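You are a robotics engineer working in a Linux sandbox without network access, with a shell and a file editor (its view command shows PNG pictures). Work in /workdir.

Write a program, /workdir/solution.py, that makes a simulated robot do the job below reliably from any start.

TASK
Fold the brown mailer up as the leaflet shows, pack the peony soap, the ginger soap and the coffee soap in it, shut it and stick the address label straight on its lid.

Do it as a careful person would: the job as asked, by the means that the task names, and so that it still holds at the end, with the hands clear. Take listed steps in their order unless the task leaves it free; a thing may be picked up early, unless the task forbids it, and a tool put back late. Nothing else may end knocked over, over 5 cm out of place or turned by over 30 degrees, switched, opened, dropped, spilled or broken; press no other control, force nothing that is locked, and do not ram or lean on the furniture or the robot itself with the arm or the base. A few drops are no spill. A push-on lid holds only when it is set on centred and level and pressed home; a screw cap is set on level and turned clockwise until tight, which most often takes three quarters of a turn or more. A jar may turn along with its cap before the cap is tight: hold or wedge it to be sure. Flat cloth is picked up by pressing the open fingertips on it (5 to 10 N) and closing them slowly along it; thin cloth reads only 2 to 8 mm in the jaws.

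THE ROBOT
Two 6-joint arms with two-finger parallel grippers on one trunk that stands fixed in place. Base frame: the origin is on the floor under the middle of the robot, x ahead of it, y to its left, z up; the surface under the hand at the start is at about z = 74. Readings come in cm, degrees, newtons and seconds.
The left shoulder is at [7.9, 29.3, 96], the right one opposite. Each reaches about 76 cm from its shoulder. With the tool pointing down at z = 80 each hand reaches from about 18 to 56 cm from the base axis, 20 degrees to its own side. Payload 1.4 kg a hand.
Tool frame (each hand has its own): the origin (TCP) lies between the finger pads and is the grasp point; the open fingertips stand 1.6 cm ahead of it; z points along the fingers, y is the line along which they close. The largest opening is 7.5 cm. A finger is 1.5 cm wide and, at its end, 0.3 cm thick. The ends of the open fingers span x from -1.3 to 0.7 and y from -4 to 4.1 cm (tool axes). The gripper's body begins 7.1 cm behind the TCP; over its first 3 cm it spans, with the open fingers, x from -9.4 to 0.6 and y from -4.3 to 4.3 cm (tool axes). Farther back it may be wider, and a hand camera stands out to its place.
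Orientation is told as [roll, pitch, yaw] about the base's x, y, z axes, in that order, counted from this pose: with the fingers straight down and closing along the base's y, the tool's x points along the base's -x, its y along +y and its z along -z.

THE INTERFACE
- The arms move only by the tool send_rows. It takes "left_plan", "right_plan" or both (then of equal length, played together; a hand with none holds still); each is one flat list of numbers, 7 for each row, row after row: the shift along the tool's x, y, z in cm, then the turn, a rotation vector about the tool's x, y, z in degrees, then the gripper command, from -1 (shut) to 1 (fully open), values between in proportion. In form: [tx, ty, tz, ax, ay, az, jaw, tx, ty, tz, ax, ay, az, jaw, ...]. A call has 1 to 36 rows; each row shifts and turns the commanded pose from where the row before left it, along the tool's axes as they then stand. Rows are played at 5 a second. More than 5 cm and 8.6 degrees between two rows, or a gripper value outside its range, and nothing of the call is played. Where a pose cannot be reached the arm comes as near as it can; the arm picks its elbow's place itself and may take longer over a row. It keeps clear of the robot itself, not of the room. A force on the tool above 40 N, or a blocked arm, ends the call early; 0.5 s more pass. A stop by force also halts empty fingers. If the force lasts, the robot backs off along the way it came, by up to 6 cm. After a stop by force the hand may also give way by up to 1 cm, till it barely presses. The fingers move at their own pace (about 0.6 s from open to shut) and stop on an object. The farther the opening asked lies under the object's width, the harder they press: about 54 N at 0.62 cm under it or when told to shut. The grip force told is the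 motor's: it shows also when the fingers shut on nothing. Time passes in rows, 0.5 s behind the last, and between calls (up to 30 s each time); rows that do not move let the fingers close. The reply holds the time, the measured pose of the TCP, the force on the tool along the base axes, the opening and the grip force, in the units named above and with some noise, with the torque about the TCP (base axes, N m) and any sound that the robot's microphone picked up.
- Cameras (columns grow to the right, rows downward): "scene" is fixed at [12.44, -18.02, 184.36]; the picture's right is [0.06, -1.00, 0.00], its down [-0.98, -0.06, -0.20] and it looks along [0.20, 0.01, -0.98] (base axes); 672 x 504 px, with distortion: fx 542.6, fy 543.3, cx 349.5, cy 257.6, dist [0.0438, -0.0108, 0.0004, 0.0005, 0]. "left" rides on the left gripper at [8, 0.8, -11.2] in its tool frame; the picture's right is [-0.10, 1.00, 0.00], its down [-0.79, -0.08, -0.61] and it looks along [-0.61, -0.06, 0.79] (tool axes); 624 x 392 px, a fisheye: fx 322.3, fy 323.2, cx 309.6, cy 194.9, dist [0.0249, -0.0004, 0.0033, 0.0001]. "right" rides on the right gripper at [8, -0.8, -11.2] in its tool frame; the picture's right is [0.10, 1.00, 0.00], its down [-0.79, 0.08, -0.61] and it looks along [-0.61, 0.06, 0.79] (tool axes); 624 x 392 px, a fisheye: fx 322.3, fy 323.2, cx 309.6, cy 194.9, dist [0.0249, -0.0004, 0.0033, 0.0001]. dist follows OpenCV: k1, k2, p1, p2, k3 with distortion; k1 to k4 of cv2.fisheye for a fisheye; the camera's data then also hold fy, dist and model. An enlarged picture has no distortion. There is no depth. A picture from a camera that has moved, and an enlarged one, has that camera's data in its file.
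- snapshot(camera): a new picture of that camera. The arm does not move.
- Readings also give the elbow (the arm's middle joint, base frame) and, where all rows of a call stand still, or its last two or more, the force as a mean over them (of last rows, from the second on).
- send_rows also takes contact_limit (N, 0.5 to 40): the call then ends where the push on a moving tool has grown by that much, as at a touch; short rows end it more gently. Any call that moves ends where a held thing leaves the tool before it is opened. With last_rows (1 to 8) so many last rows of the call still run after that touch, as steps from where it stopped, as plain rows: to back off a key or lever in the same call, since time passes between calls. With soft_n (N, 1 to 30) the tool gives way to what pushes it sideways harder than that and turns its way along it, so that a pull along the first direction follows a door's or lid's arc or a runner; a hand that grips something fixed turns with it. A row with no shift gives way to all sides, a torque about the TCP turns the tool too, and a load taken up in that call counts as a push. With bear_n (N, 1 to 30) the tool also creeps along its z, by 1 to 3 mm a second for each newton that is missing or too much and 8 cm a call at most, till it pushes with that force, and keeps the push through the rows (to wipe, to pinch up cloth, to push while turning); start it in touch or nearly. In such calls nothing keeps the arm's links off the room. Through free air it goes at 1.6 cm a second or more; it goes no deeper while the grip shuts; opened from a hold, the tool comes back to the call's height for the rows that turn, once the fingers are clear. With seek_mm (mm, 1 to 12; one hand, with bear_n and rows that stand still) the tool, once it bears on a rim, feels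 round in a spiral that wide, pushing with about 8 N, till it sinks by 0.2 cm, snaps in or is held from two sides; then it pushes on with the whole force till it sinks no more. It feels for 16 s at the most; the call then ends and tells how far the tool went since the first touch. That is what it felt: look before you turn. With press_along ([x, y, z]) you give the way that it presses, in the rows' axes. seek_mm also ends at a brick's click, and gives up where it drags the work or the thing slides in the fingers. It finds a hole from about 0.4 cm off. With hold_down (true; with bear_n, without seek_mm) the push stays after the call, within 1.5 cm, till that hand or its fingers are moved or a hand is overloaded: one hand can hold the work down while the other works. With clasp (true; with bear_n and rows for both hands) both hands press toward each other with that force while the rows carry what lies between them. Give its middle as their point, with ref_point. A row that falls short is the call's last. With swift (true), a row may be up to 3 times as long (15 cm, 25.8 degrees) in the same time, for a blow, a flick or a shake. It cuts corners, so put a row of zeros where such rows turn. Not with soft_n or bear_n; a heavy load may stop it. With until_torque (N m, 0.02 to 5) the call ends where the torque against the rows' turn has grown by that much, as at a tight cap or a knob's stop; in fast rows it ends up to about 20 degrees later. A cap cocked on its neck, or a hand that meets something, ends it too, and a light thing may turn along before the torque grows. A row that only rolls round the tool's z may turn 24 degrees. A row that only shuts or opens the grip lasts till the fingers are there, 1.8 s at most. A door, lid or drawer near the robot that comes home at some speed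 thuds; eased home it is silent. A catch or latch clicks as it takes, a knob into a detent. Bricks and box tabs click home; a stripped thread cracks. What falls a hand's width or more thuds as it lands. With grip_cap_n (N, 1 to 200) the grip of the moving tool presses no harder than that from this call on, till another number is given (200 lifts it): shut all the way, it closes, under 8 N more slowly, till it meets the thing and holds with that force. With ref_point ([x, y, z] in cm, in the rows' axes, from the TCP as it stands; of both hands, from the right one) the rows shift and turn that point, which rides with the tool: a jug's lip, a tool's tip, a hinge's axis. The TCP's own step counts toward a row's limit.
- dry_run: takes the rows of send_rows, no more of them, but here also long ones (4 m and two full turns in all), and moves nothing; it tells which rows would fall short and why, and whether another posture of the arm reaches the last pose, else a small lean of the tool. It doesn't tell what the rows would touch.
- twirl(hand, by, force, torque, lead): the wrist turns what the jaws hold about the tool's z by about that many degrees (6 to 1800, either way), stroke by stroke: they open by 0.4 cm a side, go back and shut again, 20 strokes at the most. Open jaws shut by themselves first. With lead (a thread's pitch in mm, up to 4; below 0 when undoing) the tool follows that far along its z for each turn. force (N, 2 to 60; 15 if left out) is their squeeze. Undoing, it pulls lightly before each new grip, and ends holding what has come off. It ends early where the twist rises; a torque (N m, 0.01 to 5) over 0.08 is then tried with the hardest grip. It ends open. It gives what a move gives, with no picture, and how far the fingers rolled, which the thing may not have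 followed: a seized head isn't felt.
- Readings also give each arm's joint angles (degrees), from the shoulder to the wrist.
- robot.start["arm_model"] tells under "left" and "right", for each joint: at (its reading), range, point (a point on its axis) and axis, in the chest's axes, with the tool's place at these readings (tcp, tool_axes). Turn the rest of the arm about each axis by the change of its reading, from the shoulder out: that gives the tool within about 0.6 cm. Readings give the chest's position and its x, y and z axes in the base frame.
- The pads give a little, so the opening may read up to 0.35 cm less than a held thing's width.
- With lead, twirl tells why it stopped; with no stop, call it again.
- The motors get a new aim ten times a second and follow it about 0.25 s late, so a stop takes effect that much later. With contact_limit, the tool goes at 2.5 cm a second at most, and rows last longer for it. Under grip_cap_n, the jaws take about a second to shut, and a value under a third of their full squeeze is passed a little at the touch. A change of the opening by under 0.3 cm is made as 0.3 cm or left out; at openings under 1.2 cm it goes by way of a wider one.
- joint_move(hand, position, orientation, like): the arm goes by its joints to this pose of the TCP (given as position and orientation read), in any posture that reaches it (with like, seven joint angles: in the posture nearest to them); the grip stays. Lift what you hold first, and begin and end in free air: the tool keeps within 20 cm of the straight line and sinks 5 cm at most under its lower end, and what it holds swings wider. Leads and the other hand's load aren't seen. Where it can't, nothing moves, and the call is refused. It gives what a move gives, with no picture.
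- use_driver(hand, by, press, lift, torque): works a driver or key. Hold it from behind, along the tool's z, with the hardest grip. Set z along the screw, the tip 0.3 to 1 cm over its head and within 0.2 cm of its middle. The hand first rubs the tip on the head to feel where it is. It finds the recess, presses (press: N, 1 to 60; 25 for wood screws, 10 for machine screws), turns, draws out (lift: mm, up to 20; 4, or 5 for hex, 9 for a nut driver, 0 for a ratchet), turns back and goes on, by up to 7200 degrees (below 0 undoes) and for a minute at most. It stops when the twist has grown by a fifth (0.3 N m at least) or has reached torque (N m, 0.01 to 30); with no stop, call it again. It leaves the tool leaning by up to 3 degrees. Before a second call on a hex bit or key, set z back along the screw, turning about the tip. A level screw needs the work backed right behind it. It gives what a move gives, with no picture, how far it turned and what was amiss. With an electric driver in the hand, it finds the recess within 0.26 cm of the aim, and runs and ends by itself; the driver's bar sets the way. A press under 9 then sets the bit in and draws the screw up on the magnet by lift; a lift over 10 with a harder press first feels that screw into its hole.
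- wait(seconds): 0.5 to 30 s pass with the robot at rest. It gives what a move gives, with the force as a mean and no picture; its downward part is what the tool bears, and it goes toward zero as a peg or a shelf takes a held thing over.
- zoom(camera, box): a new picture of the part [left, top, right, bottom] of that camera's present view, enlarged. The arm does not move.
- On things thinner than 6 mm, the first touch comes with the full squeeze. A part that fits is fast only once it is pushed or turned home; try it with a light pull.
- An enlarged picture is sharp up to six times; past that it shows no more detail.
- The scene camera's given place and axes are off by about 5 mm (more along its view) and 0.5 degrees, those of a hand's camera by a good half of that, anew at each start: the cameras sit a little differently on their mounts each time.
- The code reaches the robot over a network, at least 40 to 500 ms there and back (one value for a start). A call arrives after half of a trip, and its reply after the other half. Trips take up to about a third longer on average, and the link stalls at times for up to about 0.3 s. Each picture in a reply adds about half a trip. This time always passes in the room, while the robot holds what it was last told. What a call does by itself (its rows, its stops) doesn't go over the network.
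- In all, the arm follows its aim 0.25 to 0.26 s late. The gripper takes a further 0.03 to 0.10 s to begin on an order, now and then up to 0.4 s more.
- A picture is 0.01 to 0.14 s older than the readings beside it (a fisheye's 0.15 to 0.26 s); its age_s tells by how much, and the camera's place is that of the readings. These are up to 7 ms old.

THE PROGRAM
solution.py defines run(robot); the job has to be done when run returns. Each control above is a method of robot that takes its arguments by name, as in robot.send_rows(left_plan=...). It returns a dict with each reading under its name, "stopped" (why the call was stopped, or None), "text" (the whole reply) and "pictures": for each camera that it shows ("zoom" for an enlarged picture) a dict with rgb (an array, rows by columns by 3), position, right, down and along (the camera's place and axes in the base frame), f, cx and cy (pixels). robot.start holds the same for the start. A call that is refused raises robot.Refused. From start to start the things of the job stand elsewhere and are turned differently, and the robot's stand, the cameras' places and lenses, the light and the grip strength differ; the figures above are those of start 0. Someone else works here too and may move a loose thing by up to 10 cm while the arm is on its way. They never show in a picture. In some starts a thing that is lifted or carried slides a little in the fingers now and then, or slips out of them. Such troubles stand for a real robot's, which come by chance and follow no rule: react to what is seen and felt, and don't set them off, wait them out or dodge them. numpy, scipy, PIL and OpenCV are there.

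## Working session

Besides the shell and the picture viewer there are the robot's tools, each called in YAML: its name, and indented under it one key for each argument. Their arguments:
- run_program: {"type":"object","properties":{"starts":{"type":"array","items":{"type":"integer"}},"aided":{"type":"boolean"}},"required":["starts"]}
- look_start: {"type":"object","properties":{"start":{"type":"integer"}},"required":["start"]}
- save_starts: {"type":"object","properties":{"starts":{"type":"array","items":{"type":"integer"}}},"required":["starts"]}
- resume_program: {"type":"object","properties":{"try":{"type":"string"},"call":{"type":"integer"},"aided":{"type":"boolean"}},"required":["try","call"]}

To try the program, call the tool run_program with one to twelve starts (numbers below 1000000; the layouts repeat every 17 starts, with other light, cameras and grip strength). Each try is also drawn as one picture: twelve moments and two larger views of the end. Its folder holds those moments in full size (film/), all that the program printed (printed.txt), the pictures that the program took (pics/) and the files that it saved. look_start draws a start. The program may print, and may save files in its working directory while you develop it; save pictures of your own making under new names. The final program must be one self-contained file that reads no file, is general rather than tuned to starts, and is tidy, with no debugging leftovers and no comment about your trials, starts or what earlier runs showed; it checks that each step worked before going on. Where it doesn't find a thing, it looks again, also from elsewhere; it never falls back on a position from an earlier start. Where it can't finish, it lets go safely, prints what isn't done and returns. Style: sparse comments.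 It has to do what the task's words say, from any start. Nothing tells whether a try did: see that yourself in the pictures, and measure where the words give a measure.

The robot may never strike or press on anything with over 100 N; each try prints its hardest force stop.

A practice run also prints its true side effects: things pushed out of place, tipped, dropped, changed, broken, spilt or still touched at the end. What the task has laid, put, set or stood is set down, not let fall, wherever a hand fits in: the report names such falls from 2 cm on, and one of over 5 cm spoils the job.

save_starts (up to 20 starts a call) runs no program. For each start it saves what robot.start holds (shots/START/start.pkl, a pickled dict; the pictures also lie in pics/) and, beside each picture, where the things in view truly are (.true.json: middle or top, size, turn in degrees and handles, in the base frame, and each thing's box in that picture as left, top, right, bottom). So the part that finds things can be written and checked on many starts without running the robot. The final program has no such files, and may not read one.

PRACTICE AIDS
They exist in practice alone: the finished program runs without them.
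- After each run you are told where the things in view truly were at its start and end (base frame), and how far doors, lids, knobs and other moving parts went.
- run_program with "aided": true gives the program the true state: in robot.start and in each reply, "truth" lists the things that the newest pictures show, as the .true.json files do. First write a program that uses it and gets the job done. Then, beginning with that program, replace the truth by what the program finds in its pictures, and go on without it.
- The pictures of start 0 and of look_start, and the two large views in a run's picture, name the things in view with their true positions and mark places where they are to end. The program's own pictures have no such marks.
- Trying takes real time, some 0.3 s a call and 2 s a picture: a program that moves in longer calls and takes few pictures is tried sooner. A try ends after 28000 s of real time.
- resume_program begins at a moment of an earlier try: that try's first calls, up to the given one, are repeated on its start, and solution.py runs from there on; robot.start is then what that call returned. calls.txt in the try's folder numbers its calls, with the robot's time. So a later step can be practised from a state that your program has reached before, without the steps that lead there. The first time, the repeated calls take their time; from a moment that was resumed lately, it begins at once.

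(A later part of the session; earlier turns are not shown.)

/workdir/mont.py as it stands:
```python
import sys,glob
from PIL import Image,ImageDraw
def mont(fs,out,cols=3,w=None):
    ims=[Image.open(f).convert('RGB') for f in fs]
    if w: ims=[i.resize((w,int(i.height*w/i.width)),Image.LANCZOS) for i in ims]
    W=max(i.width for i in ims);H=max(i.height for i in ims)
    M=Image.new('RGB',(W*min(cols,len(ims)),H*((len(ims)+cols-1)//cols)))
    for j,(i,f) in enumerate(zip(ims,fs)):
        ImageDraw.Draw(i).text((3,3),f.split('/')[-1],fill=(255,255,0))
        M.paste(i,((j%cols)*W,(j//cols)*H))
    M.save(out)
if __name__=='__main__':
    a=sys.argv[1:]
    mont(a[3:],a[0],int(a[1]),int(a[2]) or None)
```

run_program:
  starts: [116,133,85,86,87,88,90,91,92,106]

```text
start 116: the program ran to its end; ended at 1083 s after 518 calls; force stops 1, the hardest at 40 N; side effects: none; picture: runs/104_start116/film.png
truly, at the start (base frame, cm): brown mailer middle [46.9, 9.3, 74.1], turned -67.0 degrees; peony soap middle [70.5, 37.5, 75.0], turned 160.0 degrees; brown mailer inside top [47.3, 9.5, 74.3], turned -67.0 degrees; ginger soap middle [57.1, 38.4, 75.0], turned 2.0 degrees; coffee soap middle [46.6, 37.9, 75.0], turned -8.0 degrees; address label middle [43.8, -19.2, 81.6], turned -123.0 degrees; brown mailer front wall middle [38.4, 5.6, 74.1], turned to 0.0 degrees (shut 90.0, open 0.0); brown mailer right front ear middle [43.7, -6.4, 74.1], turned to -0.0 degrees (shut 90.0, open 0.0); brown mailer left front ear middle [33.3, 17.7, 74.1], turned to -0.0 degrees (shut 90.0, open 0.0); label feeder middle [48.3, -22.1, 77.7], turned -123.0 degrees; brown mailer right outer wall middle [52.6, -3.7, 74.1], turned to -0.0 degrees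 (shut 90.0, open 0.0); brown mailer right wall top middle [54.1, -7.2, 74.1], turned to 0.0 degrees (shut 90.0, open 0.0); brown mailer right inner wall middle [55.5, -10.5, 74.1], turned to 0.0 degrees (shut 90.0, open 0.0); brown mailer left outer wall middle [41.2, 22.4, 74.1], turned to -0.0 degrees (shut 90.0, open 0.0); brown mailer left inner wall middle [38.3, 29.2, 74.1], turned to 0.0 degrees (shut 90.0, open 0.0); brown mailer left wall top middle [39.7, 25.8, 74.1], turned to 0.0 degrees (shut 90.0, open 0.0)
truly, at the end (base frame, cm): brown mailer middle [42.9, 8.0, 74.1], turned -89.0 degrees; address label middle [43.6, 7.1, 80.9], turned -90.0 degrees; brown mailer left wall top middle [42.7, 18.5, 81.0], turned to 88.9 degrees (shut 90.0, open 0.0); foot bung middle [44.0, -40.5, 75.7], turned -90.0 degrees; mould pipe middle [44.0, -50.0, 79.5], turned 0.0 degrees; brown mailer left outer wall middle [42.7, 18.8, 77.6], turned to 89.6 degrees (shut 90.0, open 0.0); brown mailer left inner wall middle [42.7, 18.1, 77.6], turned to 90.5 degrees (shut 90.0, open 0.0); label feeder middle [48.3, -22.1, 77.7], turned -123.0 degrees; foot bung middle [53.5, -40.5, 75.7], turned -90.0 degrees; mould pipe middle [53.5, -50.0, 79.5], turned 0.0 degrees; brown mailer lid middle [43.0, 8.0, 80.7], turned to 91.5 degrees (shut 90.0, open 0.0); brown mailer front wall middle [37.0, 7.8, 77.5], turned to 89.4 degrees (shut 90.0, open 0.0); brown mailer back wall middle [48.8, 8.1, 77.6], turned to 90.8 degrees (shut 90.0, open 0.0); brown mailer right wall top middle [43.1, -2.6, 81.0], turned to 87.7 degrees (shut 90.0, open 0.0); foot bung middle [63.0, -40.5, 75.7], turned -90.0 degrees; mould pipe middle [63.0, -50.0, 79.5], turned 0.0 degrees
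truly, parts that move: brown mailer front wall turns from 90 (shut) to 0 (open) degrees: 0 at the start, 0 to 159.5 on the way, 89.4 at the end; brown mailer right front ear turns from 90 (shut) to 0 (open) degrees: -0 at the start, -75.3 to 172 on the way, 89.8 at the end; brown mailer left front ear turns from 90 (shut) to 0 (open) degrees: -0 at the start, -75.3 to 172 on the way, 89.8 at the end; brown mailer right outer wall turns from 90 (shut) to 0 (open) degrees: -0 at the start, -0.1 to 90.4 on the way, 89.6 at the end; brown mailer right wall top turns from 90 (shut) to 0 (open) degrees: 0 at the start, -0.8 to 90 on the way, 87.7 at the end; brown mailer right inner wall turns from 90 (shut) to 0 (open) degrees: 0 at the start, 0 to 125.2 on the way, 91.7 at the end; brown mailer left outer wall turns from 90 (shut) to 0 (open) degrees: -0 at the start, -0.1 to 90.5 on the way, 89.6 at the end; brown mailer left inner wall turns from 90 (shut) to 0 (open) degrees: 0 at the start, 0 to 125.4 on the way, 90.5 at the end
The mailer is folded, packed, shut and labelled.

start 133: the program ran to its end; ended at 1247 s after 499 calls; force stops 0; side effects: none; picture: runs/104_start133/film.png
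truly, at the start (base frame, cm): brown mailer middle [46.9, 9.3, 74.1], turned -67.0 degrees; peony soap middle [70.5, 37.5, 75.0], turned 160.0 degrees; brown mailer inside top [47.3, 9.5, 74.3], turned -67.0 degrees; ginger soap middle [57.1, 38.4, 75.0], turned 2.0 degrees; coffee soap middle [46.6, 37.9, 75.0], turned -8.0 degrees; address label middle [43.8, -19.2, 81.6], turned -123.0 degrees; mould pipe middle [44.0, -50.0, 79.5], turned 0.0 degrees; foot bung middle [44.0, -40.5, 75.7], turned -90.0 degrees; label feeder middle [48.3, -22.1, 77.7], turned -123.0 degrees; mould pipe middle [53.5, -50.0, 79.5], turned 0.0 degrees; foot bung middle [53.5, -40.5, 75.7], turned -90.0 degrees; pull knob middle [41.5, -65.0, 75.1], turned 0.0 degrees; mould pipe middle [63.0, -50.0, 79.5], turned 0.0 degrees; foot bung middle [63.0, -40.5, 75.7], turned -90.0 degrees; brown mailer left inner wall middle [38.3, 29.2, 74.1], turned to 0.0 degrees (shut 90.0, open 0.0); pull knob middle [41.5, -71.0, 75.1], turned 0.0 degrees
truly, at the end (base frame, cm): brown mailer middle [42.9, 8.3, 74.1], turned -89.0 degrees; address label middle [43.3, 7.2, 80.9], turned -90.0 degrees; brown mailer left wall top middle [42.8, 18.8, 81.0], turned to 89.3 degrees (shut 90.0, open 0.0); foot bung middle [44.0, -40.5, 75.7], turned -90.0 degrees; mould pipe middle [44.0, -50.0, 79.5], turned 0.0 degrees; brown mailer left outer wall middle [42.8, 19.1, 77.6], turned to 89.6 degrees (shut 90.0, open 0.0); brown mailer left inner wall middle [42.8, 18.4, 77.6], turned to 90.1 degrees (shut 90.0, open 0.0); label feeder middle [48.3, -22.1, 77.7], turned -123.0 degrees; foot bung middle [53.5, -40.5, 75.7], turned -90.0 degrees; mould pipe middle [53.5, -50.0, 79.5], turned 0.0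 degrees; brown mailer lid middle [42.9, 8.3, 80.7], turned to 91.4 degrees (shut 90.0, open 0.0); brown mailer front wall middle [37.0, 8.2, 77.5], turned to 89.4 degrees (shut 90.0, open 0.0); brown mailer back wall middle [48.7, 8.3, 77.6], turned to 90.9 degrees (shut 90.0, open 0.0); brown mailer right wall top middle [43.0, -2.3, 81.0], turned to 87.9 degrees (shut 90.0, open 0.0); foot bung middle [63.0, -40.5, 75.7], turned -90.0 degrees; mould pipe middle [63.0, -50.0, 79.5], turned 0.0 degrees
truly, parts that move: brown mailer left inner wall turns from 90 (shut) to 0 (open) degrees: 0 at the start, 0 to 123.7 on the way, 90.1 at the end; brown mailer left front ear turns from 90 (shut) to 0 (open) degrees: -0 at the start, -74.7 to 172 on the way, 89.7 at the end; brown mailer left outer wall turns from 90 (shut) to 0 (open) degrees: -0 at the start, -0.1 to 90.5 on the way, 89.6 at the end; brown mailer left wall top turns from 90 (shut) to 0 (open) degrees: 0 at the start, -0.7 to 92.4 on the way, 89.3 at the end; brown mailer front wall turns from 90 (shut) to 0 (open) degrees: 0 at the start, 0 to 159.4 on the way, 89.4 at the end; brown mailer right front ear turns from 90 (shut) to 0 (open) degrees: -0 at the start, -74.7 to 172 on the way, 89.9 at the end; brown mailer left back ear turns from 90 (shut) to 0 (open) degrees: 0 at the start, 0 to 172 on the way, 89.7 at the end; brown mailer back wall turns from 90 (shut) to 0 (open) degrees: -0 at the start, -0.1 to 91.1 on the way, 90.9 at the end
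The mailer is folded, packed, shut and labelled.

start 85: the program ran to its end; ended at 927 s after 442 calls; force stops 0; side effects: none; picture: runs/104_start85/film.png
truly, at the start (base frame, cm): brown mailer middle [45.0, -3.6, 74.1], turned -120.0 degrees; peony soap middle [26.4, 17.3, 75.0], turned 1.0 degrees; brown mailer inside top [45.4, -3.8, 74.3], turned -120.0 degrees; ginger soap middle [38.5, 25.2, 75.0], turned -83.0 degrees; coffee soap middle [50.2, 24.1, 75.0], turned 161.0 degrees; address label middle [28.6, -42.6, 81.6], turned -104.0 degrees; brown mailer right front ear middle [30.5, -10.3, 74.1], turned to -0.0 degrees (shut 90.0, open 0.0); brown mailer right outer wall middle [37.8, -15.9, 74.1], turned to -0.0 degrees (shut 90.0, open 0.0); brown mailer right wall top middle [35.9, -19.1, 74.1], turned to 0.0 degrees (shut 90.0, open 0.0); brown mailer left front ear middle [43.8, 12.4, 74.1], turned to -0.0 degrees (shut 90.0, open 0.0); brown mailer right inner wall middle [34.0, -22.3, 74.1], turned to 0.0 degrees (shut 90.0, open 0.0); brown mailer front wall middle [37.0, 1.1, 74.1], turned to 0.0 degrees (shut 90.0, open 0.0); brown mailer right back ear middle [46.3, -19.6, 74.1], turned to 0.0 degrees (shut 90.0, open 0.0); brown mailer left outer wall middle [52.3, 8.7, 74.1], turned to -0.0 degrees (shut 90.0, open 0.0); brown mailer left wall top middle [54.1, 11.9, 74.1], turned to 0.0 degrees (shut 90.0, open 0.0); brown mailer left inner wall middle [56.0, 15.1, 74.1], turned to 0.0 degrees (shut 90.0, open 0.0)
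truly, at the end (base frame, cm): address label middle [38.9, -1.1, 80.9], turned -94.0 degrees; label feeder middle [33.7, -43.9, 77.7], turned -104.0 degrees; brown mailer left wall top middle [39.3, 10.6, 81.0], turned to 89.3 degrees (shut 90.0, open 0.0); brown mailer right wall top middle [38.0, -10.4, 81.0], turned to 89.7 degrees (shut 90.0, open 0.0); foot bung middle [29.0, -55.5, 75.7], turned -90.0 degrees; foot bung middle [38.5, -55.5, 75.7], turned -90.0 degrees; brown mailer left outer wall middle [39.3, 10.9, 77.6], turned to 89.6 degrees (shut 90.0, open 0.0); brown mailer left inner wall middle [39.3, 10.2, 77.6], turned to 90.1 degrees (shut 90.0, open 0.0); brown mailer right outer wall middle [38.0, -10.7, 77.6], turned to 89.6 degrees (shut 90.0, open 0.0); brown mailer right lid wing middle [38.2, -9.0, 78.2], turned to 103.2 degrees (shut 90.0, open 0.0); foot bung middle [48.0, -55.5, 75.7], turned -90.0 degrees; mould pipe middle [29.0, -65.0, 79.5], turned 0.0 degrees; mould pipe middle [38.5, -65.0, 79.5], turned 0.0 degrees; mould pipe middle [48.0, -65.0, 79.5], turned 0.0 degrees; brown mailer lid middle [38.7, 0.1, 80.7], turned to 91.5 degrees (shut 90.0, open 0.0); leaflet middle [67.9, -47.5, 87.3], turned -90.0 degrees
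truly, parts that move: brown mailer right front ear turns from 90 (shut) to 0 (open) degrees: -0 at the start, -78.1 to 172 on the way, 89.5 at the end; brown mailer right outer wall turns from 90 (shut) to 0 (open) degrees: -0 at the start, -0.1 to 90.4 on the way, 89.6 at the end; brown mailer right wall top turns from 90 (shut) to 0 (open) degrees: 0 at the start, -0.7 to 91.9 on the way, 89.7 at the end; brown mailer left front ear turns from 90 (shut) to 0 (open) degrees: -0 at the start, -78.1 to 172 on the way, 89.5 at the end; brown mailer right inner wall turns from 90 (shut) to 0 (open) degrees: 0 at the start, 0 to 124.3 on the way, 89.7 at the end; brown mailer front wall turns from 90 (shut) to 0 (open) degrees: 0 at the start, 0 to 161.5 on the way, 89.4 at the end; brown mailer right back ear turns from 90 (shut) to 0 (open) degrees: 0 at the start, 0 to 172 on the way, 89.5 at the end; brown mailer left outer wall turns from 90 (shut) to 0 (open) degrees: -0 at the start, -0.1 to 90.6 on the way, 89.6 at the end
The mailer is folded, packed, shut and labelled.

start 86: the program ran to its end; ended at 899 s after 431 calls; force stops 1, the hardest at 40 N; side effects: parcel label is still touched; picture: runs/104_start86/film.png
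truly, at the start (base frame, cm): brown mailer middle [46.1, -0.1, 74.1], turned -91.0 degrees; peony soap middle [30.3, 29.5, 75.0], turned -85.0 degrees; brown mailer inside top [46.5, -0.2, 74.3], turned -91.0 degrees; ginger soap middle [38.9, 29.1, 75.0], turned -59.0 degrees; coffee soap middle [65.8, 25.4, 75.0], turned 155.0 degrees; address label middle [48.2, -31.2, 81.6], turned -115.0 degrees; brown mailer left front ear middle [37.0, 13.1, 74.1], turned to -0.0 degrees (shut 90.0, open 0.0); brown mailer left inner wall middle [46.3, 21.5, 74.1], turned to 0.0 degrees (shut 90.0, open 0.0); brown mailer left wall top middle [46.2, 17.8, 74.1], turned to 0.0 degrees (shut 90.0, open 0.0); brown mailer left outer wall middle [46.2, 14.1, 74.1], turned to -0.0 degrees (shut 90.0, open 0.0); brown mailer right front ear middle [36.8, -13.2, 74.1], turned to -0.0 degrees (shut 90.0, open 0.0); brown mailer front wall middle [36.8, -0.1, 74.1], turned to 0.0 degrees (shut 90.0, open 0.0); brown mailer left back ear middle [55.4, 12.9, 74.1], turned to 0.0 degrees (shut 90.0, open 0.0); brown mailer right outer wall middle [45.9, -14.4, 74.1], turned to -0.0 degrees (shut 90.0, open 0.0); brown mailer right wall top middle [45.9, -18.1, 74.1], turned to 0.0 degrees (shut 90.0, open 0.0); brown mailer right inner wall middle [45.9, -21.8, 74.1], turned to 0.0 degrees (shut 90.0, open 0.0)
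truly, at the end (base frame, cm): address label middle [46.2, -9.8, 85.6], turned -124.0 degrees; brown mailer back wall middle [43.6, -2.5, 77.6], turned to 90.9 degrees (shut 90.0, open 0.0); brown mailer right wall top middle [35.9, -11.7, 81.0], turned to 87.3 degrees (shut 90.0, open 0.0); brown mailer lid middle [37.9, -1.4, 80.7], turned to 91.4 degrees (shut 90.0, open 0.0); brown mailer right lid wing middle [36.3, -10.4, 78.2], turned to 103.1 degrees (shut 90.0, open 0.0); brown mailer right inner wall middle [36.0, -11.4, 77.6], turned to 92.1 degrees (shut 90.0, open 0.0); brown mailer right outer wall middle [35.8, -12.1, 77.6], turned to 89.6 degrees (shut 90.0, open 0.0); brown mailer left wall top middle [39.8, 8.9, 81.0], turned to 89.9 degrees (shut 90.0, open 0.0); brown mailer tuck flap middle [32.3, -0.4, 77.4], turned to 88.3 degrees (shut 90.0, open 0.0); brown mailer front wall middle [32.0, -0.3, 77.5], turned to 89.4 degrees (shut 90.0, open 0.0); brown mailer left inner wall middle [39.7, 8.6, 77.6], turned to 89.5 degrees (shut 90.0, open 0.0); foot bung middle [34.0, -50.5, 75.7], turned -90.0 degrees; mould pipe middle [34.0, -60.0, 79.5], turned 0.0 degrees; foot bung middle [43.5, -50.5, 75.7], turned -90.0 degrees; mould pipe middle [43.5, -60.0, 79.5], turned 0.0 degrees; label feeder middle [53.0, -33.4, 77.7], turned -114.0 degrees
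truly, parts that move: brown mailer left front ear turns from 90 (shut) to 0 (open) degrees: -0 at the start, -77.9 to 172 on the way, 89.5 at the end; brown mailer left inner wall turns from 90 (shut) to 0 (open) degrees: 0 at the start, 0 to 123.4 on the way, 89.5 at the end; brown mailer left wall top turns from 90 (shut) to 0 (open) degrees: 0 at the start, -0.5 to 92.5 on the way, 89.9 at the end; brown mailer left outer wall turns from 90 (shut) to 0 (open) degrees: -0 at the start, -0.1 to 90.6 on the way, 89.6 at the end; brown mailer right front ear turns from 90 (shut) to 0 (open) degrees: -0 at the start, -77.9 to 172 on the way, 89.6 at the end; brown mailer front wall turns from 90 (shut) to 0 (open) degrees: 0 at the start, 0 to 161.4 on the way, 89.4 at the end; brown mailer left back ear turns from 90 (shut) to 0 (open) degrees: 0 at the start, 0 to 172 on the way, 89.5 at the end; brown mailer right outer wall turns from 90 (shut) to 0 (open) degrees: -0 at the start, -0.1 to 90.5 on the way, 89.6 at the end
Stopped: the label is neither on its feeder nor on the lid.
Not done: sticking the label on.

start 87: the program ran to its end; ended at 1118 s after 503 calls; force stops 0; side effects: none; picture: runs/104_start87/film.png
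truly, at the start (base frame, cm): brown mailer middle [51.0, 20.3, 74.1], turned 159.0 degrees; peony soap middle [29.4, 47.1, 75.0], turned 10.0 degrees; brown mailer inside top [50.9, 19.9, 74.3], turned 159.0 degrees; ginger soap middle [42.0, 44.5, 75.0], turned -93.0 degrees; coffee soap middle [52.7, 40.6, 75.0], turned 83.0 degrees; address label middle [38.8, -21.5, 81.6], turned -90.0 degrees; brown mailer right inner wall middle [30.8, 28.2, 74.1], turned to 0.0 degrees (shut 90.0, open 0.0); brown mailer right wall top middle [34.3, 26.9, 74.1], turned to 0.0 degrees (shut 90.0, open 0.0); brown mailer right lid wing middle [32.9, 7.6, 74.1], turned to 0.0 degrees (shut 90.0, open 0.0); brown mailer right outer wall middle [37.7, 25.5, 74.1], turned to -0.0 degrees (shut 90.0, open 0.0); brown mailer right front ear middle [42.1, 33.6, 74.1], turned to -0.0 degrees (shut 90.0, open 0.0); brown mailer tuck flap middle [41.1, -5.0, 74.1], turned to -0.0 degrees (shut 90.0, open 0.0); brown mailer lid middle [44.3, 3.1, 74.1], turned to -0.0 degrees (shut 90.0, open 0.0); brown mailer right back ear middle [35.4, 16.6, 74.1], turned to 0.0 degrees (shut 90.0, open 0.0); brown mailer back wall middle [47.6, 11.6, 74.1], turned to -0.0 degrees (shut 90.0, open 0.0); label feeder middle [44.1, -21.5, 77.7], turned -90.0 degrees
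truly, at the end (base frame, cm): address label middle [36.2, 4.5, 80.9], turned -93.0 degrees; mould pipe middle [34.0, -45.0, 79.5], turned 0.0 degrees; foot bung middle [34.0, -35.5, 75.7], turned -90.0 degrees; mould pipe middle [43.5, -45.0, 79.5], turned 0.0 degrees; foot bung middle [43.5, -35.5, 75.7], turned -90.0 degrees; brown mailer left wall top middle [36.1, 16.4, 81.0], turned to 86.9 degrees (shut 90.0, open 0.0); label feeder middle [44.1, -21.6, 77.7], turned -90.0 degrees; brown mailer left outer wall middle [36.1, 16.7, 77.6], turned to 89.6 degrees (shut 90.0, open 0.0); brown mailer left inner wall middle [36.0, 16.0, 77.6], turned to 92.5 degrees (shut 90.0, open 0.0); mould pipe middle [53.0, -45.0, 79.5], turned 0.0 degrees; foot bung middle [53.0, -35.5, 75.7], turned -90.0 degrees; brown mailer lid middle [35.7, 5.9, 80.7], turned to 91.5 degrees (shut 90.0, open 0.0); brown mailer right wall top middle [35.1, -4.7, 81.0], turned to 87.5 degrees (shut 90.0, open 0.0); pull knob middle [31.5, -60.0, 75.1], turned 0.0 degrees; brown mailer front wall middle [29.7, 6.1, 77.5], turned to 89.4 degrees (shut 90.0, open 0.0); brown mailer tuck flap middle [30.0, 6.1, 77.4], turned to 88.1 degrees (shut 90.0, open 0.0)
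truly, parts that move: brown mailer right inner wall turns from 90 (shut) to 0 (open) degrees: 0 at the start, 0 to 124.1 on the way, 91.8 at the end; brown mailer right wall top turns from 90 (shut) to 0 (open) degrees: 0 at the start, -0.5 to 90.6 on the way, 87.5 at the end; brown mailer right lid wing turns from 90 (shut) to 0 (open) degrees: 0 at the start, -1.6 to 172 on the way, 103 at the end; brown mailer right outer wall turns from 90 (shut) to 0 (open) degrees: -0 at the start, -0.1 to 90.4 on the way, 89.6 at the end; brown mailer right front ear turns from 90 (shut) to 0 (open) degrees: -0 at the start, -78.8 to 172 on the way, 89.5 at the end; brown mailer tuck flap turns from 90 (shut) to 0 (open) degrees: -0 at the start, -0 to 114.7 on the way, 88.1 at the end; brown mailer lid turns from 90 (shut) to 0 (open) degrees: -0 at the start, -1.6 to 91.5 on the way, 91.5 at the end; brown mailer right back ear turns from 90 (shut) to 0 (open) degrees: 0 at the start, -0.1 to 172 on the way, 89.5 at the end
The mailer is folded, packed, shut and labelled.

start 88: the program ran to its end; ended at 1007 s after 467 calls; force stops 0; side effects: none; picture: runs/104_start88/film.png
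truly, at the start (base frame, cm): brown mailer middle [41.8, 7.2, 74.1], turned -102.0 degrees; peony soap middle [40.3, 41.7, 75.0], turned -148.0 degrees; brown mailer inside top [42.2, 7.1, 74.3], turned -102.0 degrees; ginger soap middle [63.7, 36.7, 75.0], turned 29.0 degrees; coffee soap middle [35.3, 30.9, 75.0], turned -54.0 degrees; address label middle [38.8, -25.7, 81.6], turned -98.0 degrees; brown mailer right front ear middle [30.1, -3.8, 74.1], turned to -0.0 degrees (shut 90.0, open 0.0); brown mailer left front ear middle [35.6, 21.9, 74.1], turned to -0.0 degrees (shut 90.0, open 0.0); brown mailer right outer wall middle [38.9, -6.8, 74.1], turned to -0.0 degrees (shut 90.0, open 0.0); brown mailer right wall top middle [38.1, -10.4, 74.1], turned to 0.0 degrees (shut 90.0, open 0.0); brown mailer right inner wall middle [37.3, -14.0, 74.1], turned to 0.0 degrees (shut 90.0, open 0.0); brown mailer front wall middle [32.8, 9.1, 74.1], turned to 0.0 degrees (shut 90.0, open 0.0); brown mailer left outer wall middle [44.8, 21.1, 74.1], turned to -0.0 degrees (shut 90.0, open 0.0); brown mailer left wall top middle [45.6, 24.7, 74.1], turned to 0.0 degrees (shut 90.0, open 0.0); brown mailer left inner wall middle [46.4, 28.3, 74.1], turned to 0.0 degrees (shut 90.0, open 0.0); brown mailer right back ear middle [48.1, -7.6, 74.1], turned to 0.0 degrees (shut 90.0, open 0.0)
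truly, at the end (base frame, cm): brown mailer inside top [40.1, 3.3, 74.3], turned -95.0 degrees; address label middle [39.9, 1.7, 80.9], turned -96.0 degrees; foot bung middle [39.0, -40.5, 75.7], turned -90.0 degrees; label feeder middle [44.1, -26.5, 77.7], turned -97.0 degrees; mould pipe middle [39.0, -50.0, 79.5], turned 0.0 degrees; brown mailer left wall top middle [40.6, 13.8, 81.0], turned to 88.5 degrees (shut 90.0, open 0.0); foot bung middle [48.5, -40.5, 75.7], turned -90.0 degrees; mould pipe middle [48.5, -50.0, 79.5], turned 0.0 degrees; brown mailer left outer wall middle [40.6, 14.1, 77.6], turned to 89.6 degrees (shut 90.0, open 0.0); brown mailer left inner wall middle [40.5, 13.4, 77.6], turned to 90.9 degrees (shut 90.0, open 0.0); brown mailer right wall top middle [38.9, -7.2, 81.0], turned to 88.9 degrees (shut 90.0, open 0.0); foot bung middle [58.0, -40.5, 75.7], turned -90.0 degrees; brown mailer right outer wall middle [38.9, -7.5, 77.6], turned to 89.6 degrees (shut 90.0, open 0.0); brown mailer right front ear middle [35.6, -6.9, 77.4], turned to 89.5 degrees (shut 90.0, open 0.0); brown mailer right inner wall middle [38.9, -6.8, 77.6], turned to 90.5 degrees (shut 90.0, open 0.0); mould pipe middle [58.0, -50.0, 79.5], turned 0.0 degrees
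truly, parts that move: brown mailer right front ear turns from 90 (shut) to 0 (open) degrees: -0 at the start, -77.5 to 172 on the way, 89.5 at the end; brown mailer left front ear turns from 90 (shut) to 0 (open) degrees: -0 at the start, -77.5 to 172 on the way, 89.9 at the end; brown mailer right outer wall turns from 90 (shut) to 0 (open) degrees: -0 at the start, -0.1 to 90.5 on the way, 89.6 at the end; brown mailer right wall top turns from 90 (shut) to 0 (open) degrees: 0 at the start, -0.7 to 91.7 on the way, 88.9 at the end; brown mailer right inner wall turns from 90 (shut) to 0 (open) degrees: 0 at the start, 0 to 126.1 on the way, 90.5 at the end; brown mailer front wall turns from 90 (shut) to 0 (open) degrees: 0 at the start, 0 to 161.4 on the way, 89.4 at the end; brown mailer left outer wall turns from 90 (shut) to 0 (open) degrees: -0 at the start, -0.1 to 90.7 on the way, 89.6 at the end; brown mailer left wall top turns from 90 (shut) to 0 (open) degrees: 0 at the start, -0.6 to 94.6 on the way, 88.5 at the end
The mailer is folded, packed, shut and labelled.

start 90: the program ran to its end; ended at 1113 s after 506 calls; force stops 0; side effects: none; picture: runs/104_start90/film.png
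truly, at the start (base frame, cm): brown mailer middle [31.9, 12.1, 74.1], turned -100.0 degrees; peony soap middle [26.1, 45.3, 75.0], turned 140.0 degrees; brown mailer inside top [32.3, 12.1, 74.3], turned -100.0 degrees; ginger soap middle [38.4, 46.3, 75.0], turned -93.0 degrees; coffee soap middle [53.7, 38.0, 75.0], turned -147.0 degrees; address label middle [30.2, -21.9, 81.6], turned -96.0 degrees; brown mailer left front ear middle [25.2, 26.7, 74.1], turned to -0.0 degrees (shut 90.0, open 0.0); brown mailer right outer wall middle [29.4, -1.9, 74.1], turned to -0.0 degrees (shut 90.0, open 0.0); brown mailer right front ear middle [20.6, 0.8, 74.1], turned to -0.0 degrees (shut 90.0, open 0.0); brown mailer left outer wall middle [34.4, 26.1, 74.1], turned to -0.0 degrees (shut 90.0, open 0.0); brown mailer left wall top middle [35.1, 29.8, 74.1], turned to 0.0 degrees (shut 90.0, open 0.0); brown mailer right wall top middle [28.7, -5.6, 74.1], turned to 0.0 degrees (shut 90.0, open 0.0); brown mailer left inner wall middle [35.7, 33.4, 74.1], turned to 0.0 degrees (shut 90.0, open 0.0); brown mailer front wall middle [22.8, 13.8, 74.1], turned to 0.0 degrees (shut 90.0, open 0.0); brown mailer right inner wall middle [28.1, -9.2, 74.1], turned to 0.0 degrees (shut 90.0, open 0.0); brown mailer right back ear middle [38.6, -2.4, 74.1], turned to 0.0 degrees (shut 90.0, open 0.0)
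truly, at the end (base frame, cm): brown mailer middle [37.3, 3.5, 74.1], turned -89.0 degrees; address label middle [37.4, 2.3, 80.9], turned -91.0 degrees; mould pipe middle [38.5, -45.0, 79.5], turned 0.0 degrees; mould pipe middle [29.0, -45.0, 79.5], turned 0.0 degrees; foot bung middle [38.5, -35.5, 75.7], turned -90.0 degrees; foot bung middle [29.0, -35.5, 75.7], turned -90.0 degrees; label feeder middle [35.5, -22.4, 77.7], turned -95.0 degrees; mould pipe middle [48.0, -45.0, 79.5], turned 0.0 degrees; foot bung middle [48.0, -35.5, 75.7], turned -90.0 degrees; brown mailer left wall top middle [37.2, 14.0, 81.0], turned to 84.8 degrees (shut 90.0, open 0.0); brown mailer left outer wall middle [37.2, 14.3, 77.6], turned to 89.6 degrees (shut 90.0, open 0.0); brown mailer left inner wall middle [37.2, 13.6, 77.7], turned to 94.6 degrees (shut 90.0, open 0.0); brown mailer right wall top middle [37.4, -7.1, 81.0], turned to 87.1 degrees (shut 90.0, open 0.0); brown mailer right outer wall middle [37.4, -7.4, 77.6], turned to 89.6 degrees (shut 90.0, open 0.0); brown mailer right front ear middle [34.1, -7.1, 77.4], turned to 89.5 degrees (shut 90.0, open 0.0); brown mailer right inner wall middle [37.4, -6.7, 77.6], turned to 92.3 degrees (shut 90.0, open 0.0)
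truly, parts that move: brown mailer left front ear turns from 90 (shut) to 0 (open) degrees: -0 at the start, -78.3 to 172 on the way, 89.5 at the end; brown mailer right outer wall turns from 90 (shut) to 0 (open) degrees: -0 at the start, -0.1 to 90.4 on the way, 89.6 at the end; brown mailer right front ear turns from 90 (shut) to 0 (open) degrees: -0 at the start, -78.3 to 172 on the way, 89.5 at the end; brown mailer left outer wall turns from 90 (shut) to 0 (open) degrees: -0 at the start, -0.1 to 91.1 on the way, 89.6 at the end; brown mailer left wall top turns from 90 (shut) to 0 (open) degrees: 0 at the start, -0.5 to 91.3 on the way, 84.8 at the end; brown mailer right wall top turns from 90 (shut) to 0 (open) degrees: 0 at the start, -0.7 to 89.7 on the way, 87.1 at the end; brown mailer left inner wall turns from 90 (shut) to 0 (open) degrees: 0 at the start, 0 to 124.7 on the way, 94.6 at the end; brown mailer front wall turns from 90 (shut) to 0 (open) degrees: 0 at the start, 0 to 161.6 on the way, 89.4 at the end
The mailer is folded, packed, shut and labelled.

start 91: the program ran to its end; ended at 915 s after 429 calls; force stops 0; side effects: none; picture: runs/104_start91/film.png
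truly, at the start (base frame, cm): brown mailer middle [44.6, 1.8, 74.1], turned -101.0 degrees; peony soap middle [36.8, 26.9, 75.0], turned -116.0 degrees; brown mailer inside top [45.0, 1.8, 74.3], turned -101.0 degrees; ginger soap middle [47.1, 33.7, 75.0], turned -72.0 degrees; coffee soap middle [57.7, 28.0, 75.0], turned -156.0 degrees; address label middle [44.0, -31.9, 81.6], turned -94.0 degrees; brown mailer right front ear middle [33.1, -9.3, 74.1], turned to -0.0 degrees (shut 90.0, open 0.0); brown mailer right outer wall middle [41.9, -12.1, 74.1], turned to -0.0 degrees (shut 90.0, open 0.0); brown mailer right wall top middle [41.2, -15.8, 74.1], turned to 0.0 degrees (shut 90.0, open 0.0); brown mailer right inner wall middle [40.5, -19.4, 74.1], turned to 0.0 degrees (shut 90.0, open 0.0); brown mailer front wall middle [35.5, 3.6, 74.1], turned to 0.0 degrees (shut 90.0, open 0.0); brown mailer right back ear middle [51.1, -12.8, 74.1], turned to 0.0 degrees (shut 90.0, open 0.0); brown mailer back wall middle [53.7, 0.1, 74.1], turned to -0.0 degrees (shut 90.0, open 0.0); label feeder middle [49.3, -32.3, 77.7], turned -94.0 degrees; brown mailer left front ear middle [38.1, 16.5, 74.1], turned to -0.0 degrees (shut 90.0, open 0.0); brown mailer right lid wing middle [60.4, -13.7, 74.1], turned to 0.0 degrees (shut 90.0, open 0.0)
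truly, at the end (base frame, cm): address label middle [39.4, -1.5, 80.9], turned -95.0 degrees; foot bung middle [39.0, -45.5, 75.7], turned -90.0 degrees; label feeder middle [49.3, -32.3, 77.7], turned -94.0 degrees; mould pipe middle [39.0, -55.0, 79.5], turned 0.0 degrees; foot bung middle [48.5, -45.5, 75.7], turned -90.0 degrees; brown mailer right wall top middle [39.1, -10.8, 81.0], turned to 88.0 degrees (shut 90.0, open 0.0); brown mailer left wall top middle [40.3, 10.2, 81.0], turned to 89.2 degrees (shut 90.0, open 0.0); mould pipe middle [48.5, -55.0, 79.5], turned 0.0 degrees; brown mailer right outer wall middle [39.0, -11.1, 77.6], turned to 89.6 degrees (shut 90.0, open 0.0); brown mailer left outer wall middle [40.3, 10.6, 77.6], turned to 89.6 degrees (shut 90.0, open 0.0); brown mailer left inner wall middle [40.2, 9.8, 77.6], turned to 90.1 degrees (shut 90.0, open 0.0); brown mailer right lid wing middle [39.3, -9.4, 78.2], turned to 103.1 degrees (shut 90.0, open 0.0); foot bung middle [58.0, -45.5, 75.7], turned -90.0 degrees; mould pipe middle [58.0, -55.0, 79.5], turned 0.0 degrees; brown mailer lid middle [39.7, -0.3, 80.7], turned to 91.5 degrees (shut 90.0, open 0.0); brown mailer front wall middle [33.7, 0.1, 77.5], turned to 89.4 degrees (shut 90.0, open 0.0)
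truly, parts that move: brown mailer right front ear turns from 90 (shut) to 0 (open) degrees: -0 at the start, -78.9 to 172 on the way, 89.6 at the end; brown mailer right outer wall turns from 90 (shut) to 0 (open) degrees: -0 at the start, -0.1 to 90.4 on the way, 89.6 at the end; brown mailer right wall top turns from 90 (shut) to 0 (open) degrees: 0 at the start, -0.5 to 91.1 on the way, 88 at the end; brown mailer right inner wall turns from 90 (shut) to 0 (open) degrees: 0 at the start, 0 to 124.1 on the way, 91.4 at the end; brown mailer front wall turns from 90 (shut) to 0 (open) degrees: 0 at the start, 0 to 161.8 on the way, 89.4 at the end; brown mailer right back ear turns from 90 (shut) to 0 (open) degrees: 0 at the start, 0 to 172 on the way, 89.6 at the end; brown mailer back wall turns from 90 (shut) to 0 (open) degrees: -0 at the start, -0.1 to 91.1 on the way, 90.8 at the end; brown mailer left front ear turns from 90 (shut) to 0 (open) degrees: -0 at the start, -78.9 to 172 on the way, 89.6 at the end
The mailer is folded, packed, shut and labelled.

start 92: the program ran to its end; ended at 954 s after 439 calls; force stops 0; side effects: none; picture: runs/104_start92/film.png
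truly, at the start (base frame, cm): brown mailer middle [41.6, 1.4, 74.1], turned -86.0 degrees; peony soap middle [32.1, 31.6, 75.0], turned -152.0 degrees; brown mailer inside top [42.0, 1.4, 74.3], turned -86.0 degrees; ginger soap middle [64.1, 34.7, 75.0], turned 90.0 degrees; coffee soap middle [45.1, 31.7, 75.0], turned -13.0 degrees; address label middle [32.9, -31.5, 81.6], turned -106.0 degrees; brown mailer front wall middle [32.3, 0.7, 74.1], turned to 0.0 degrees (shut 90.0, open 0.0); brown mailer left inner wall middle [40.0, 23.0, 74.1], turned to 0.0 degrees (shut 90.0, open 0.0); brown mailer right front ear middle [33.4, -12.4, 74.1], turned to -0.0 degrees (shut 90.0, open 0.0); brown mailer left wall top middle [40.2, 19.3, 74.1], turned to 0.0 degrees (shut 90.0, open 0.0); brown mailer left front ear middle [31.5, 13.8, 74.1], turned to -0.0 degrees (shut 90.0, open 0.0); brown mailer left outer wall middle [40.5, 15.6, 74.1], turned to -0.0 degrees (shut 90.0, open 0.0); brown mailer right outer wall middle [42.6, -12.8, 74.1], turned to -0.0 degrees (shut 90.0, open 0.0); brown mailer right wall top middle [42.9, -16.5, 74.1], turned to 0.0 degrees (shut 90.0, open 0.0); brown mailer left back ear middle [49.7, 15.2, 74.1], turned to 0.0 degrees (shut 90.0, open 0.0); brown mailer right inner wall middle [43.2, -20.2, 74.1], turned to 0.0 degrees (shut 90.0, open 0.0)
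truly, at the end (base frame, cm): address label middle [37.7, -2.6, 80.9], turned -93.0 degrees; label feeder middle [38.0, -32.9, 77.7], turned -105.0 degrees; foot bung middle [34.0, -45.5, 75.7], turned -90.0 degrees; foot bung middle [43.5, -45.5, 75.7], turned -90.0 degrees; mould pipe middle [34.0, -55.0, 79.5], turned 0.0 degrees; brown mailer right wall top middle [37.2, -11.7, 81.0], turned to 87.7 degrees (shut 90.0, open 0.0); mould pipe middle [43.5, -55.0, 79.5], turned 0.0 degrees; brown mailer right outer wall middle [37.2, -12.0, 77.6], turned to 89.6 degrees (shut 90.0, open 0.0); brown mailer left wall top middle [38.0, 9.4, 81.0], turned to 88.6 degrees (shut 90.0, open 0.0); brown mailer right inner wall middle [37.2, -11.3, 77.6], turned to 91.7 degrees (shut 90.0, open 0.0); brown mailer right lid wing middle [37.4, -10.3, 78.2], turned to 103.2 degrees (shut 90.0, open 0.0); foot bung middle [53.0, -45.5, 75.7], turned -90.0 degrees; brown mailer left outer wall middle [38.1, 9.7, 77.6], turned to 89.6 degrees (shut 90.0, open 0.0); brown mailer left inner wall middle [38.0, 9.0, 77.6], turned to 90.8 degrees (shut 90.0, open 0.0); mould pipe middle [53.0, -55.0, 79.5], turned 0.0 degrees; brown mailer lid middle [37.7, -1.1, 80.7], turned to 91.4 degrees (shut 90.0, open 0.0)
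truly, parts that move: brown mailer front wall turns from 90 (shut) to 0 (open) degrees: 0 at the start, 0 to 161.5 on the way, 89.4 at the end; brown mailer left inner wall turns from 90 (shut) to 0 (open) degrees: 0 at the start, 0 to 122 on the way, 90.8 at the end; brown mailer right front ear turns from 90 (shut) to 0 (open) degrees: -0 at the start, -77.9 to 172 on the way, 89.5 at the end; brown mailer left wall top turns from 90 (shut) to 0 (open) degrees: 0 at the start, -0.5 to 91.1 on the way, 88.6 at the end; brown mailer left front ear turns from 90 (shut) to 0 (open) degrees: -0 at the start, -77.9 to 172 on the way, 89.5 at the end; brown mailer left outer wall turns from 90 (shut) to 0 (open) degrees: -0 at the start, -0.1 to 90.5 on the way, 89.6 at the end; brown mailer right outer wall turns from 90 (shut) to 0 (open) degrees: -0 at the start, -0.1 to 90.4 on the way, 89.6 at the end; brown mailer right wall top turns from 90 (shut) to 0 (open) degrees: 0 at the start, -0.6 to 90.1 on the way, 87.7 at the end
The mailer is folded, packed, shut and labelled.

start 106: the program ran to its end; ended at 884 s after 404 calls; force stops 0; side effects: none; picture: runs/104_start106/film.png
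truly, at the start (base frame, cm): brown mailer middle [42.6, 8.1, 74.1], turned -72.0 degrees; peony soap middle [34.9, 39.2, 75.0], turned -101.0 degrees; brown mailer inside top [43.0, 8.3, 74.3], turned -72.0 degrees; ginger soap middle [45.6, 38.6, 75.0], turned 83.0 degrees; coffee soap middle [60.7, 37.3, 75.0], turned -105.0 degrees; address label middle [54.9, -25.2, 81.6], turned -90.0 degrees; mould pipe middle [39.0, -50.0, 79.5], turned 0.0 degrees; foot bung middle [39.0, -40.5, 75.7], turned -90.0 degrees; brown mailer left inner wall middle [35.8, 28.7, 74.1], turned to 0.0 degrees (shut 90.0, open 0.0); brown mailer left wall top middle [36.9, 25.2, 74.1], turned to 0.0 degrees (shut 90.0, open 0.0); brown mailer left outer wall middle [38.1, 21.6, 74.1], turned to -0.0 degrees (shut 90.0, open 0.0); brown mailer left back ear middle [47.2, 23.5, 74.1], turned to 0.0 degrees (shut 90.0, open 0.0); brown mailer left front ear middle [29.8, 17.7, 74.1], turned to -0.0 degrees (shut 90.0, open 0.0); mould pipe middle [48.5, -50.0, 79.5], turned 0.0 degrees; foot bung middle [48.5, -40.5, 75.7], turned -90.0 degrees; brown mailer left lid wing middle [56.3, 25.6, 74.1], turned to 0.0 degrees (shut 90.0, open 0.0)
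truly, at the end (base frame, cm): address label middle [37.7, 3.4, 80.9], turned -93.0 degrees; foot bung middle [39.0, -40.5, 75.7], turned -90.0 degrees; mould pipe middle [39.0, -50.0, 79.5], turned 0.0 degrees; brown mailer left wall top middle [38.0, 15.2, 81.0], turned to 89.1 degrees (shut 90.0, open 0.0); foot bung middle [48.5, -40.5, 75.7], turned -90.0 degrees; brown mailer left outer wall middle [38.0, 15.5, 77.6], turned to 89.6 degrees (shut 90.0, open 0.0); brown mailer left inner wall middle [37.9, 14.8, 77.6], turned to 90.3 degrees (shut 90.0, open 0.0); mould pipe middle [48.5, -50.0, 79.5], turned 0.0 degrees; brown mailer left lid wing middle [38.0, 13.8, 78.3], turned to 103.1 degrees (shut 90.0, open 0.0); brown mailer right wall top middle [37.2, -5.9, 81.0], turned to 88.2 degrees (shut 90.0, open 0.0); foot bung middle [58.0, -40.5, 75.7], turned -90.0 degrees; brown mailer lid middle [37.6, 4.7, 80.7], turned to 91.5 degrees (shut 90.0, open 0.0); mould pipe middle [58.0, -50.0, 79.5], turned 0.0 degrees; brown mailer right outer wall middle [37.1, -6.2, 77.6], turned to 89.6 degrees (shut 90.0, open 0.0); label feeder middle [60.3, -25.2, 77.7], turned -89.0 degrees; brown mailer front wall middle [31.6, 4.9, 77.5], turned to 89.4 degrees (shut 90.0, open 0.0)
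truly, parts that move: brown mailer left inner wall turns from 90 (shut) to 0 (open) degrees: 0 at the start, 0 to 123.3 on the way, 90.3 at the end; brown mailer left wall top turns from 90 (shut) to 0 (open) degrees: 0 at the start, -0.8 to 91.7 on the way, 89.1 at the end; brown mailer left outer wall turns from 90 (shut) to 0 (open) degrees: -0 at the start, -0.1 to 90.4 on the way, 89.6 at the end; brown mailer left back ear turns from 90 (shut) to 0 (open) degrees: 0 at the start, 0 to 172 on the way, 89.5 at the end; brown mailer left front ear turns from 90 (shut) to 0 (open) degrees: -0 at the start, -78.4 to 172 on the way, 89.5 at the end; brown mailer left lid wing turns from 90 (shut) to 0 (open) degrees: 0 at the start, 0 to 172 on the way, 103.1 at the end; brown mailer right front ear turns from 90 (shut) to 0 (open) degrees: -0 at the start, -78.4 to 172 on the way, 89.5 at the end; brown mailer front wall turns from 90 (shut) to 0 (open) degrees: 0 at the start, 0 to 161.6 on the way, 89.4 at the end
The mailer is folded, packed, shut and labelled.
```

```bash
cd /workdir; cat src/m_label.py; tail -45 runs/104_start86/calls.txt | tr '\n' ';'; ls runs/104_start86/pics | grep png | tail -14 | tr '\n' ' '; python3 mont.py /tmp/m.png 3 624 $(ls runs/104_start86/pics/*.png | tail -12); grep -n -i "stop\|force" runs/104_start86/calls.txt runs/104_start116/calls.txt | head
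```

```text
ON_LID = pose((0, -1, 6.9))
LABEL_GRASPS = [("left", yaw) for yaw in range(2, 43, 5)] + [("right", yaw) for yaw in (32, 38, 45)]


def pinch_point(yaw):
    """Where the label is taken: nearer its corner where the finger would otherwise brush the feeder."""
    return vec(np.interp(yaw, (7, 22), (-2.25, -1.9)), np.interp(yaw, (7, 22), (3.05, 2.3)), 0)


def on_label(grasp, back=0.0, opening=0.0, up=0.0, aside=0.0):
    """The step that has a near corner of the label between the fingers, in the label's frame."""
    hand, yaw = grasp
    R = rot(EZ, yaw) @ tilted(0, 66, -90)
    tip = pinch_point(yaw) + (0.3 * aside, aside, up) - back * unit(R[:, 2] * (1, 1, 0))
    return touch(tip, R, opening).mirrored(SIDE[hand])


def off_label(grasp):
    return on_label(grasp, 5, 3.8, 10, 2)


def on_stuck_label(hand, x, y, opening, force=0.0):
    """The step that presses on the label; y counts toward the hand's own side."""
    return touch((x, y, 0), tilted(-90, 20, -90), opening, force=-force * EZ).mirrored(SIDE[hand])


def label_grasp(job):
    """The grasp that reaches the feeder best; the left hand is preferred, as its side of the feeder is free."""
    def merit(grasp):
        steps = [off_label(grasp), on_label(grasp, 6, 3.8, 4), on_label(grasp), on_label(grasp, 1, 0, 9)]
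        reach = job.reach(grasp[0], [step.placed(job.label) for step in steps])
        return min(reach, EASY if grasp[0] == "left" else 1) - 0.03 * abs(grasp[1] - 32)

    return max(LABEL_GRASPS, key=merit)


def search_label(job):
    """Looks for the label on its feeder, from one place after another."""
    job.rest("left")
    for step in SURVEY:
        job.arms.move({"right": step.mirrored(-1)}, rest=3)
        label, fit = sight_label(job.picture("right"), LABEL_SPOTS)
        if fit > 0.33:
            job.label, job.room.feeder = label, feeder_block(label)
            return
    raise Failed("the label is neither on its feeder nor on the lid")


def light_on(view, label):
    return np.nanmedian(view.values(view.light, apply(label, spots((-2.2, 0.8, 1), (-3.5, 3.5, 1), (0, 0, 1)))))


def take_label(job, grasp):
    """Peels the label off its feeder. Returns False where it is to be tried anew."""
    hand = grasp[0]
    job.arms.move({OTHER[hand]: touch((34, -52, 100), tilted(20, 30, 0), OPEN) if hand == "left" else REST})
    job.arms.move({hand: [off_label(grasp), on_label(grasp, 6, 3.8, 4)]}, job.label, rest=3)
    for back, up, spread in ((3.5, 1.4, vec(2, 2, 0.5, 1.5, 1.5, 8)), (3, -0.2, vec(1, 1, 0.5, 1.5, 1.5, 3))):
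        view = job.picture(hand)
        T, share = fit_label(view, job.label, spread)
        S(job, f'label {grasp} {twist_between(job.label, T)} {share:.2f}', [])
        if share < 0.6:
            job.arms.move({hand: off_label(grasp)}, job.label)
            search_label(job)
            return False
        job.label = T
        job.arms.move({hand: on_label(grasp, back, 3.8, up)}, job.label, speed=7, rest=2)
        job.arms.settle(hand)
    job.arms.move({hand: on_label(grasp, 0, 3.8, -0.2)}, job.label, speed=6, rest=1)
    job.arms.grip({hand: 0})
    S(job, 'pinched', [hand])
    job.arms.move({hand: [on_label(grasp, back, 0, up) for back, up in ((0, 1), (0.3, 2.5), (1, 5))]}, job.label, speed=4)
    job.arms.move({hand: on_label(grasp, 1, 0, 9)}, job.label, speed=8, rest=2)
    darker = light_on(view, job.label) - light_on(job.picture(hand), job.label)
    S(job, f'darker {darker:.2f}', [])
    return not darker < 0.5


def view_lid(job, hand):
    job.arms.move({hand: lifted(on_stuck_label(hand, 1, 9, OPEN), 9 * EZ)}, job.place @ ON_LID, rest=2)
    job.track.may_have_moved(0.3, 1)
    job.look(hand)
    return job.views[0]


def turn_in_fingers(job, grasp, view):
    """How far the drooping label has turned in the fingers."""
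    hand, yaw = grasp
    flat = job.arms[hand].at @ inv(on_label(grasp).T)
    pinch = pinch_point(yaw)
    guesses = [Step(turn_about(pinch, rot(EZ, yaw) @ EX, 31) @ turn_about(pinch, EZ, turn)) for turn in (0, -14, 14, -28, 28)]
    fits = [fit_label(view, flat @ guess.mirrored(SIDE[hand]).T, vec(1, 1, 1, 5, 5, 8)) for guess in guesses]
    label, share = max(fits, key=lambda fit: fit[1])
    R = (inv(flat) @ label)[:3, :3]
    turn = atan2(R[1, 0] - R[0, 1], R[0, 0] + R[1, 1])
    S(job, f'in fingers {turn:.1f} {share:.2f} {truth_of(tru(job)).get("address label")}', [])
    return turn if share > 0.55 else 0.0


def stick_label(job, grasp):
    """Lays the label on the lid, far end first, and holds it down while the finger under it comes out."""
    hand, other = grasp[0], OTHER[grasp[0]]
    job.arms.move({hand: on_label(grasp, -1, 0, 9)}, job.place @ ON_LID, speed=15)
    turn = turn_in_fingers(job, grasp, view_lid(job, other))
    ckpt(job, [], 'held')
    lid = job.place @ ON_LID
    frame = lid @ turn_about(np.zeros(3), EZ, -turn)
    arc = [on_label(grasp, -0.8 * (8.3 - np.sqrt(8.3 ** 2 - min(up, 4.3) ** 2)), 0, up) for up in (5.5, 4, 2.5, 1.5, 0.7)]
    job.arms.move({hand: arc[0]}, frame, speed=8, rest=1)
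    job.arms.settle(hand)
    job.arms.move({hand: arc}, frame, speed=3, rest=2)
    press = on_stuck_label(other, 0.3, 2.5, 3.2, 6)
    job.arms.move({other: [lifted(press, 3 * EZ), lifted(press, 0.7 * EZ)]}, lid, speed=8, rest=1)
    job.arms.move({other: [lifted(press, 0), press]}, lid, rest=2)
    job.arms.move({hand: [on_label(grasp, back, 1.4, 1.3) for back in (0, 0, 0, 4)]}, frame, speed=3, rest=1)
    job.arms.move({hand: [on_label(grasp, 7, 1.4, 6), on_label(grasp, 8, OPEN, 12, 8)]}, frame, speed=14)
    dabs = [lifted(press, EZ)]
    for y in (3.4, 0.8, -1.4, -3.4):
        dab = on_stuck_label(other, 0, y, 3.8, 6)
        dabs += [lifted(dab, 1.3 * EZ), lifted(dab, 0), dab, dab, lifted(dab, 0), lifted(dab, 1.3 * EZ)]
    job.arms.move({other: dabs + [lifted(dabs[-1], 4 * EZ)]}, lid, speed=6)


class Label(Task):
    shape, trouble = SHUT, "the label is not on the lid"

    def keys(self, grasp):
        hand, other = grasp[0], OTHER[grasp[0]]
        keys = [(hand, on_label(grasp, 0, 0, up)) for up in (1.5, 9)]
        keys += [(other, on_stuck_label(other, 0, y, 3.8)) for y in (-3.4, 3.4)]
        return [(h, step.placed(ON_LID).mirrored(SIDE[h])) for h, step in keys] + list(both(beside_box(2)).items())

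    def way(self, job, spot):
        return label_grasp(job)

    def ease(self, job, where):
        grasp = label_grasp(job)
        self.ways = [grasp]
        steps = on_label(grasp, 0, 3), on_label(grasp, 3, 3, 1.4)
        hand = np.vstack([apply(job.label @ step.T, hand_points(grasp[0], 3)) for step in steps])
        seen_from_box = np.array([apply(inv(T), hand) for T in on_table(*where.T)])
        return np.minimum(super().ease(job, where), 8 * WALLS.distance(seen_from_box).min(axis=1) + 2)

    def done(self, job):
        return job.labelled

    def attempt(self, job, grasp):
        if take_label(job, grasp):
            stick_label(job, grasp)
            label, share = fit_label(view_lid(job, OTHER[grasp[0]]), job.place @ ON_LID, vec(2, 2, 0.1, 0.5, 0.5, 8))
            S(job, f'stuck {spot_of(inv(job.place) @ label)} {share:.2f}', [])
            job.labelled = share > 0.4
            if job.labelled and abs(heading(inv(job.place) @ label)) > 5:
                print("The label is not straight.")
387 820.7 s send_rows;388 821.7 s send_rows;389 823.9 s send_rows;390 825.5 s send_rows;391 825.6 s snapshot;392 828.3 s send_rows;393 831.7 s send_rows;394 831.8 s snapshot;395 834.8 s send_rows;396 838.0 s send_rows;397 840.4 s send_rows;398 841.8 s send_rows;399 844.6 s send_rows;400 846.4 s send_rows;401 854.3 s send_rows;402 856.7 s send_rows;403 858.5 s send_rows;404 858.6 s snapshot;405 862.1 s send_rows;406 865.3 s send_rows;407 865.4 s snapshot;408 867.5 s send_rows;409 868.6 s send_rows;410 869.6 s send_rows;411 870.2 s snapshot;412 871.9 s send_rows;413 873.0 s send_rows;414 873.8 s joint_move;415 874.8 s send_rows;416 877.8 s send_rows;417 877.9 s snapshot;418 880.9 s send_rows;419 881.0 s snapshot;420 884.8 s send_rows;421 884.9 s snapshot;422 888.4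 s send_rows;423 888.5 s snapshot;424 891.1 s send_rows;425 891.2 s snapshot;426 893.8 s send_rows;427 893.9 s snapshot;428 894.9 s joint_move;429 895.7 s joint_move;430 897.7 s send_rows;431 898.7 s send_rows;425_right.png 428_left.png 431_left.png 437_left.png 440_right.png 451_right.png 454_left.png 458_left.png 464_right.png 466_right.png 468_right.png 470_right.png 473_right.png 475_right.png 
```

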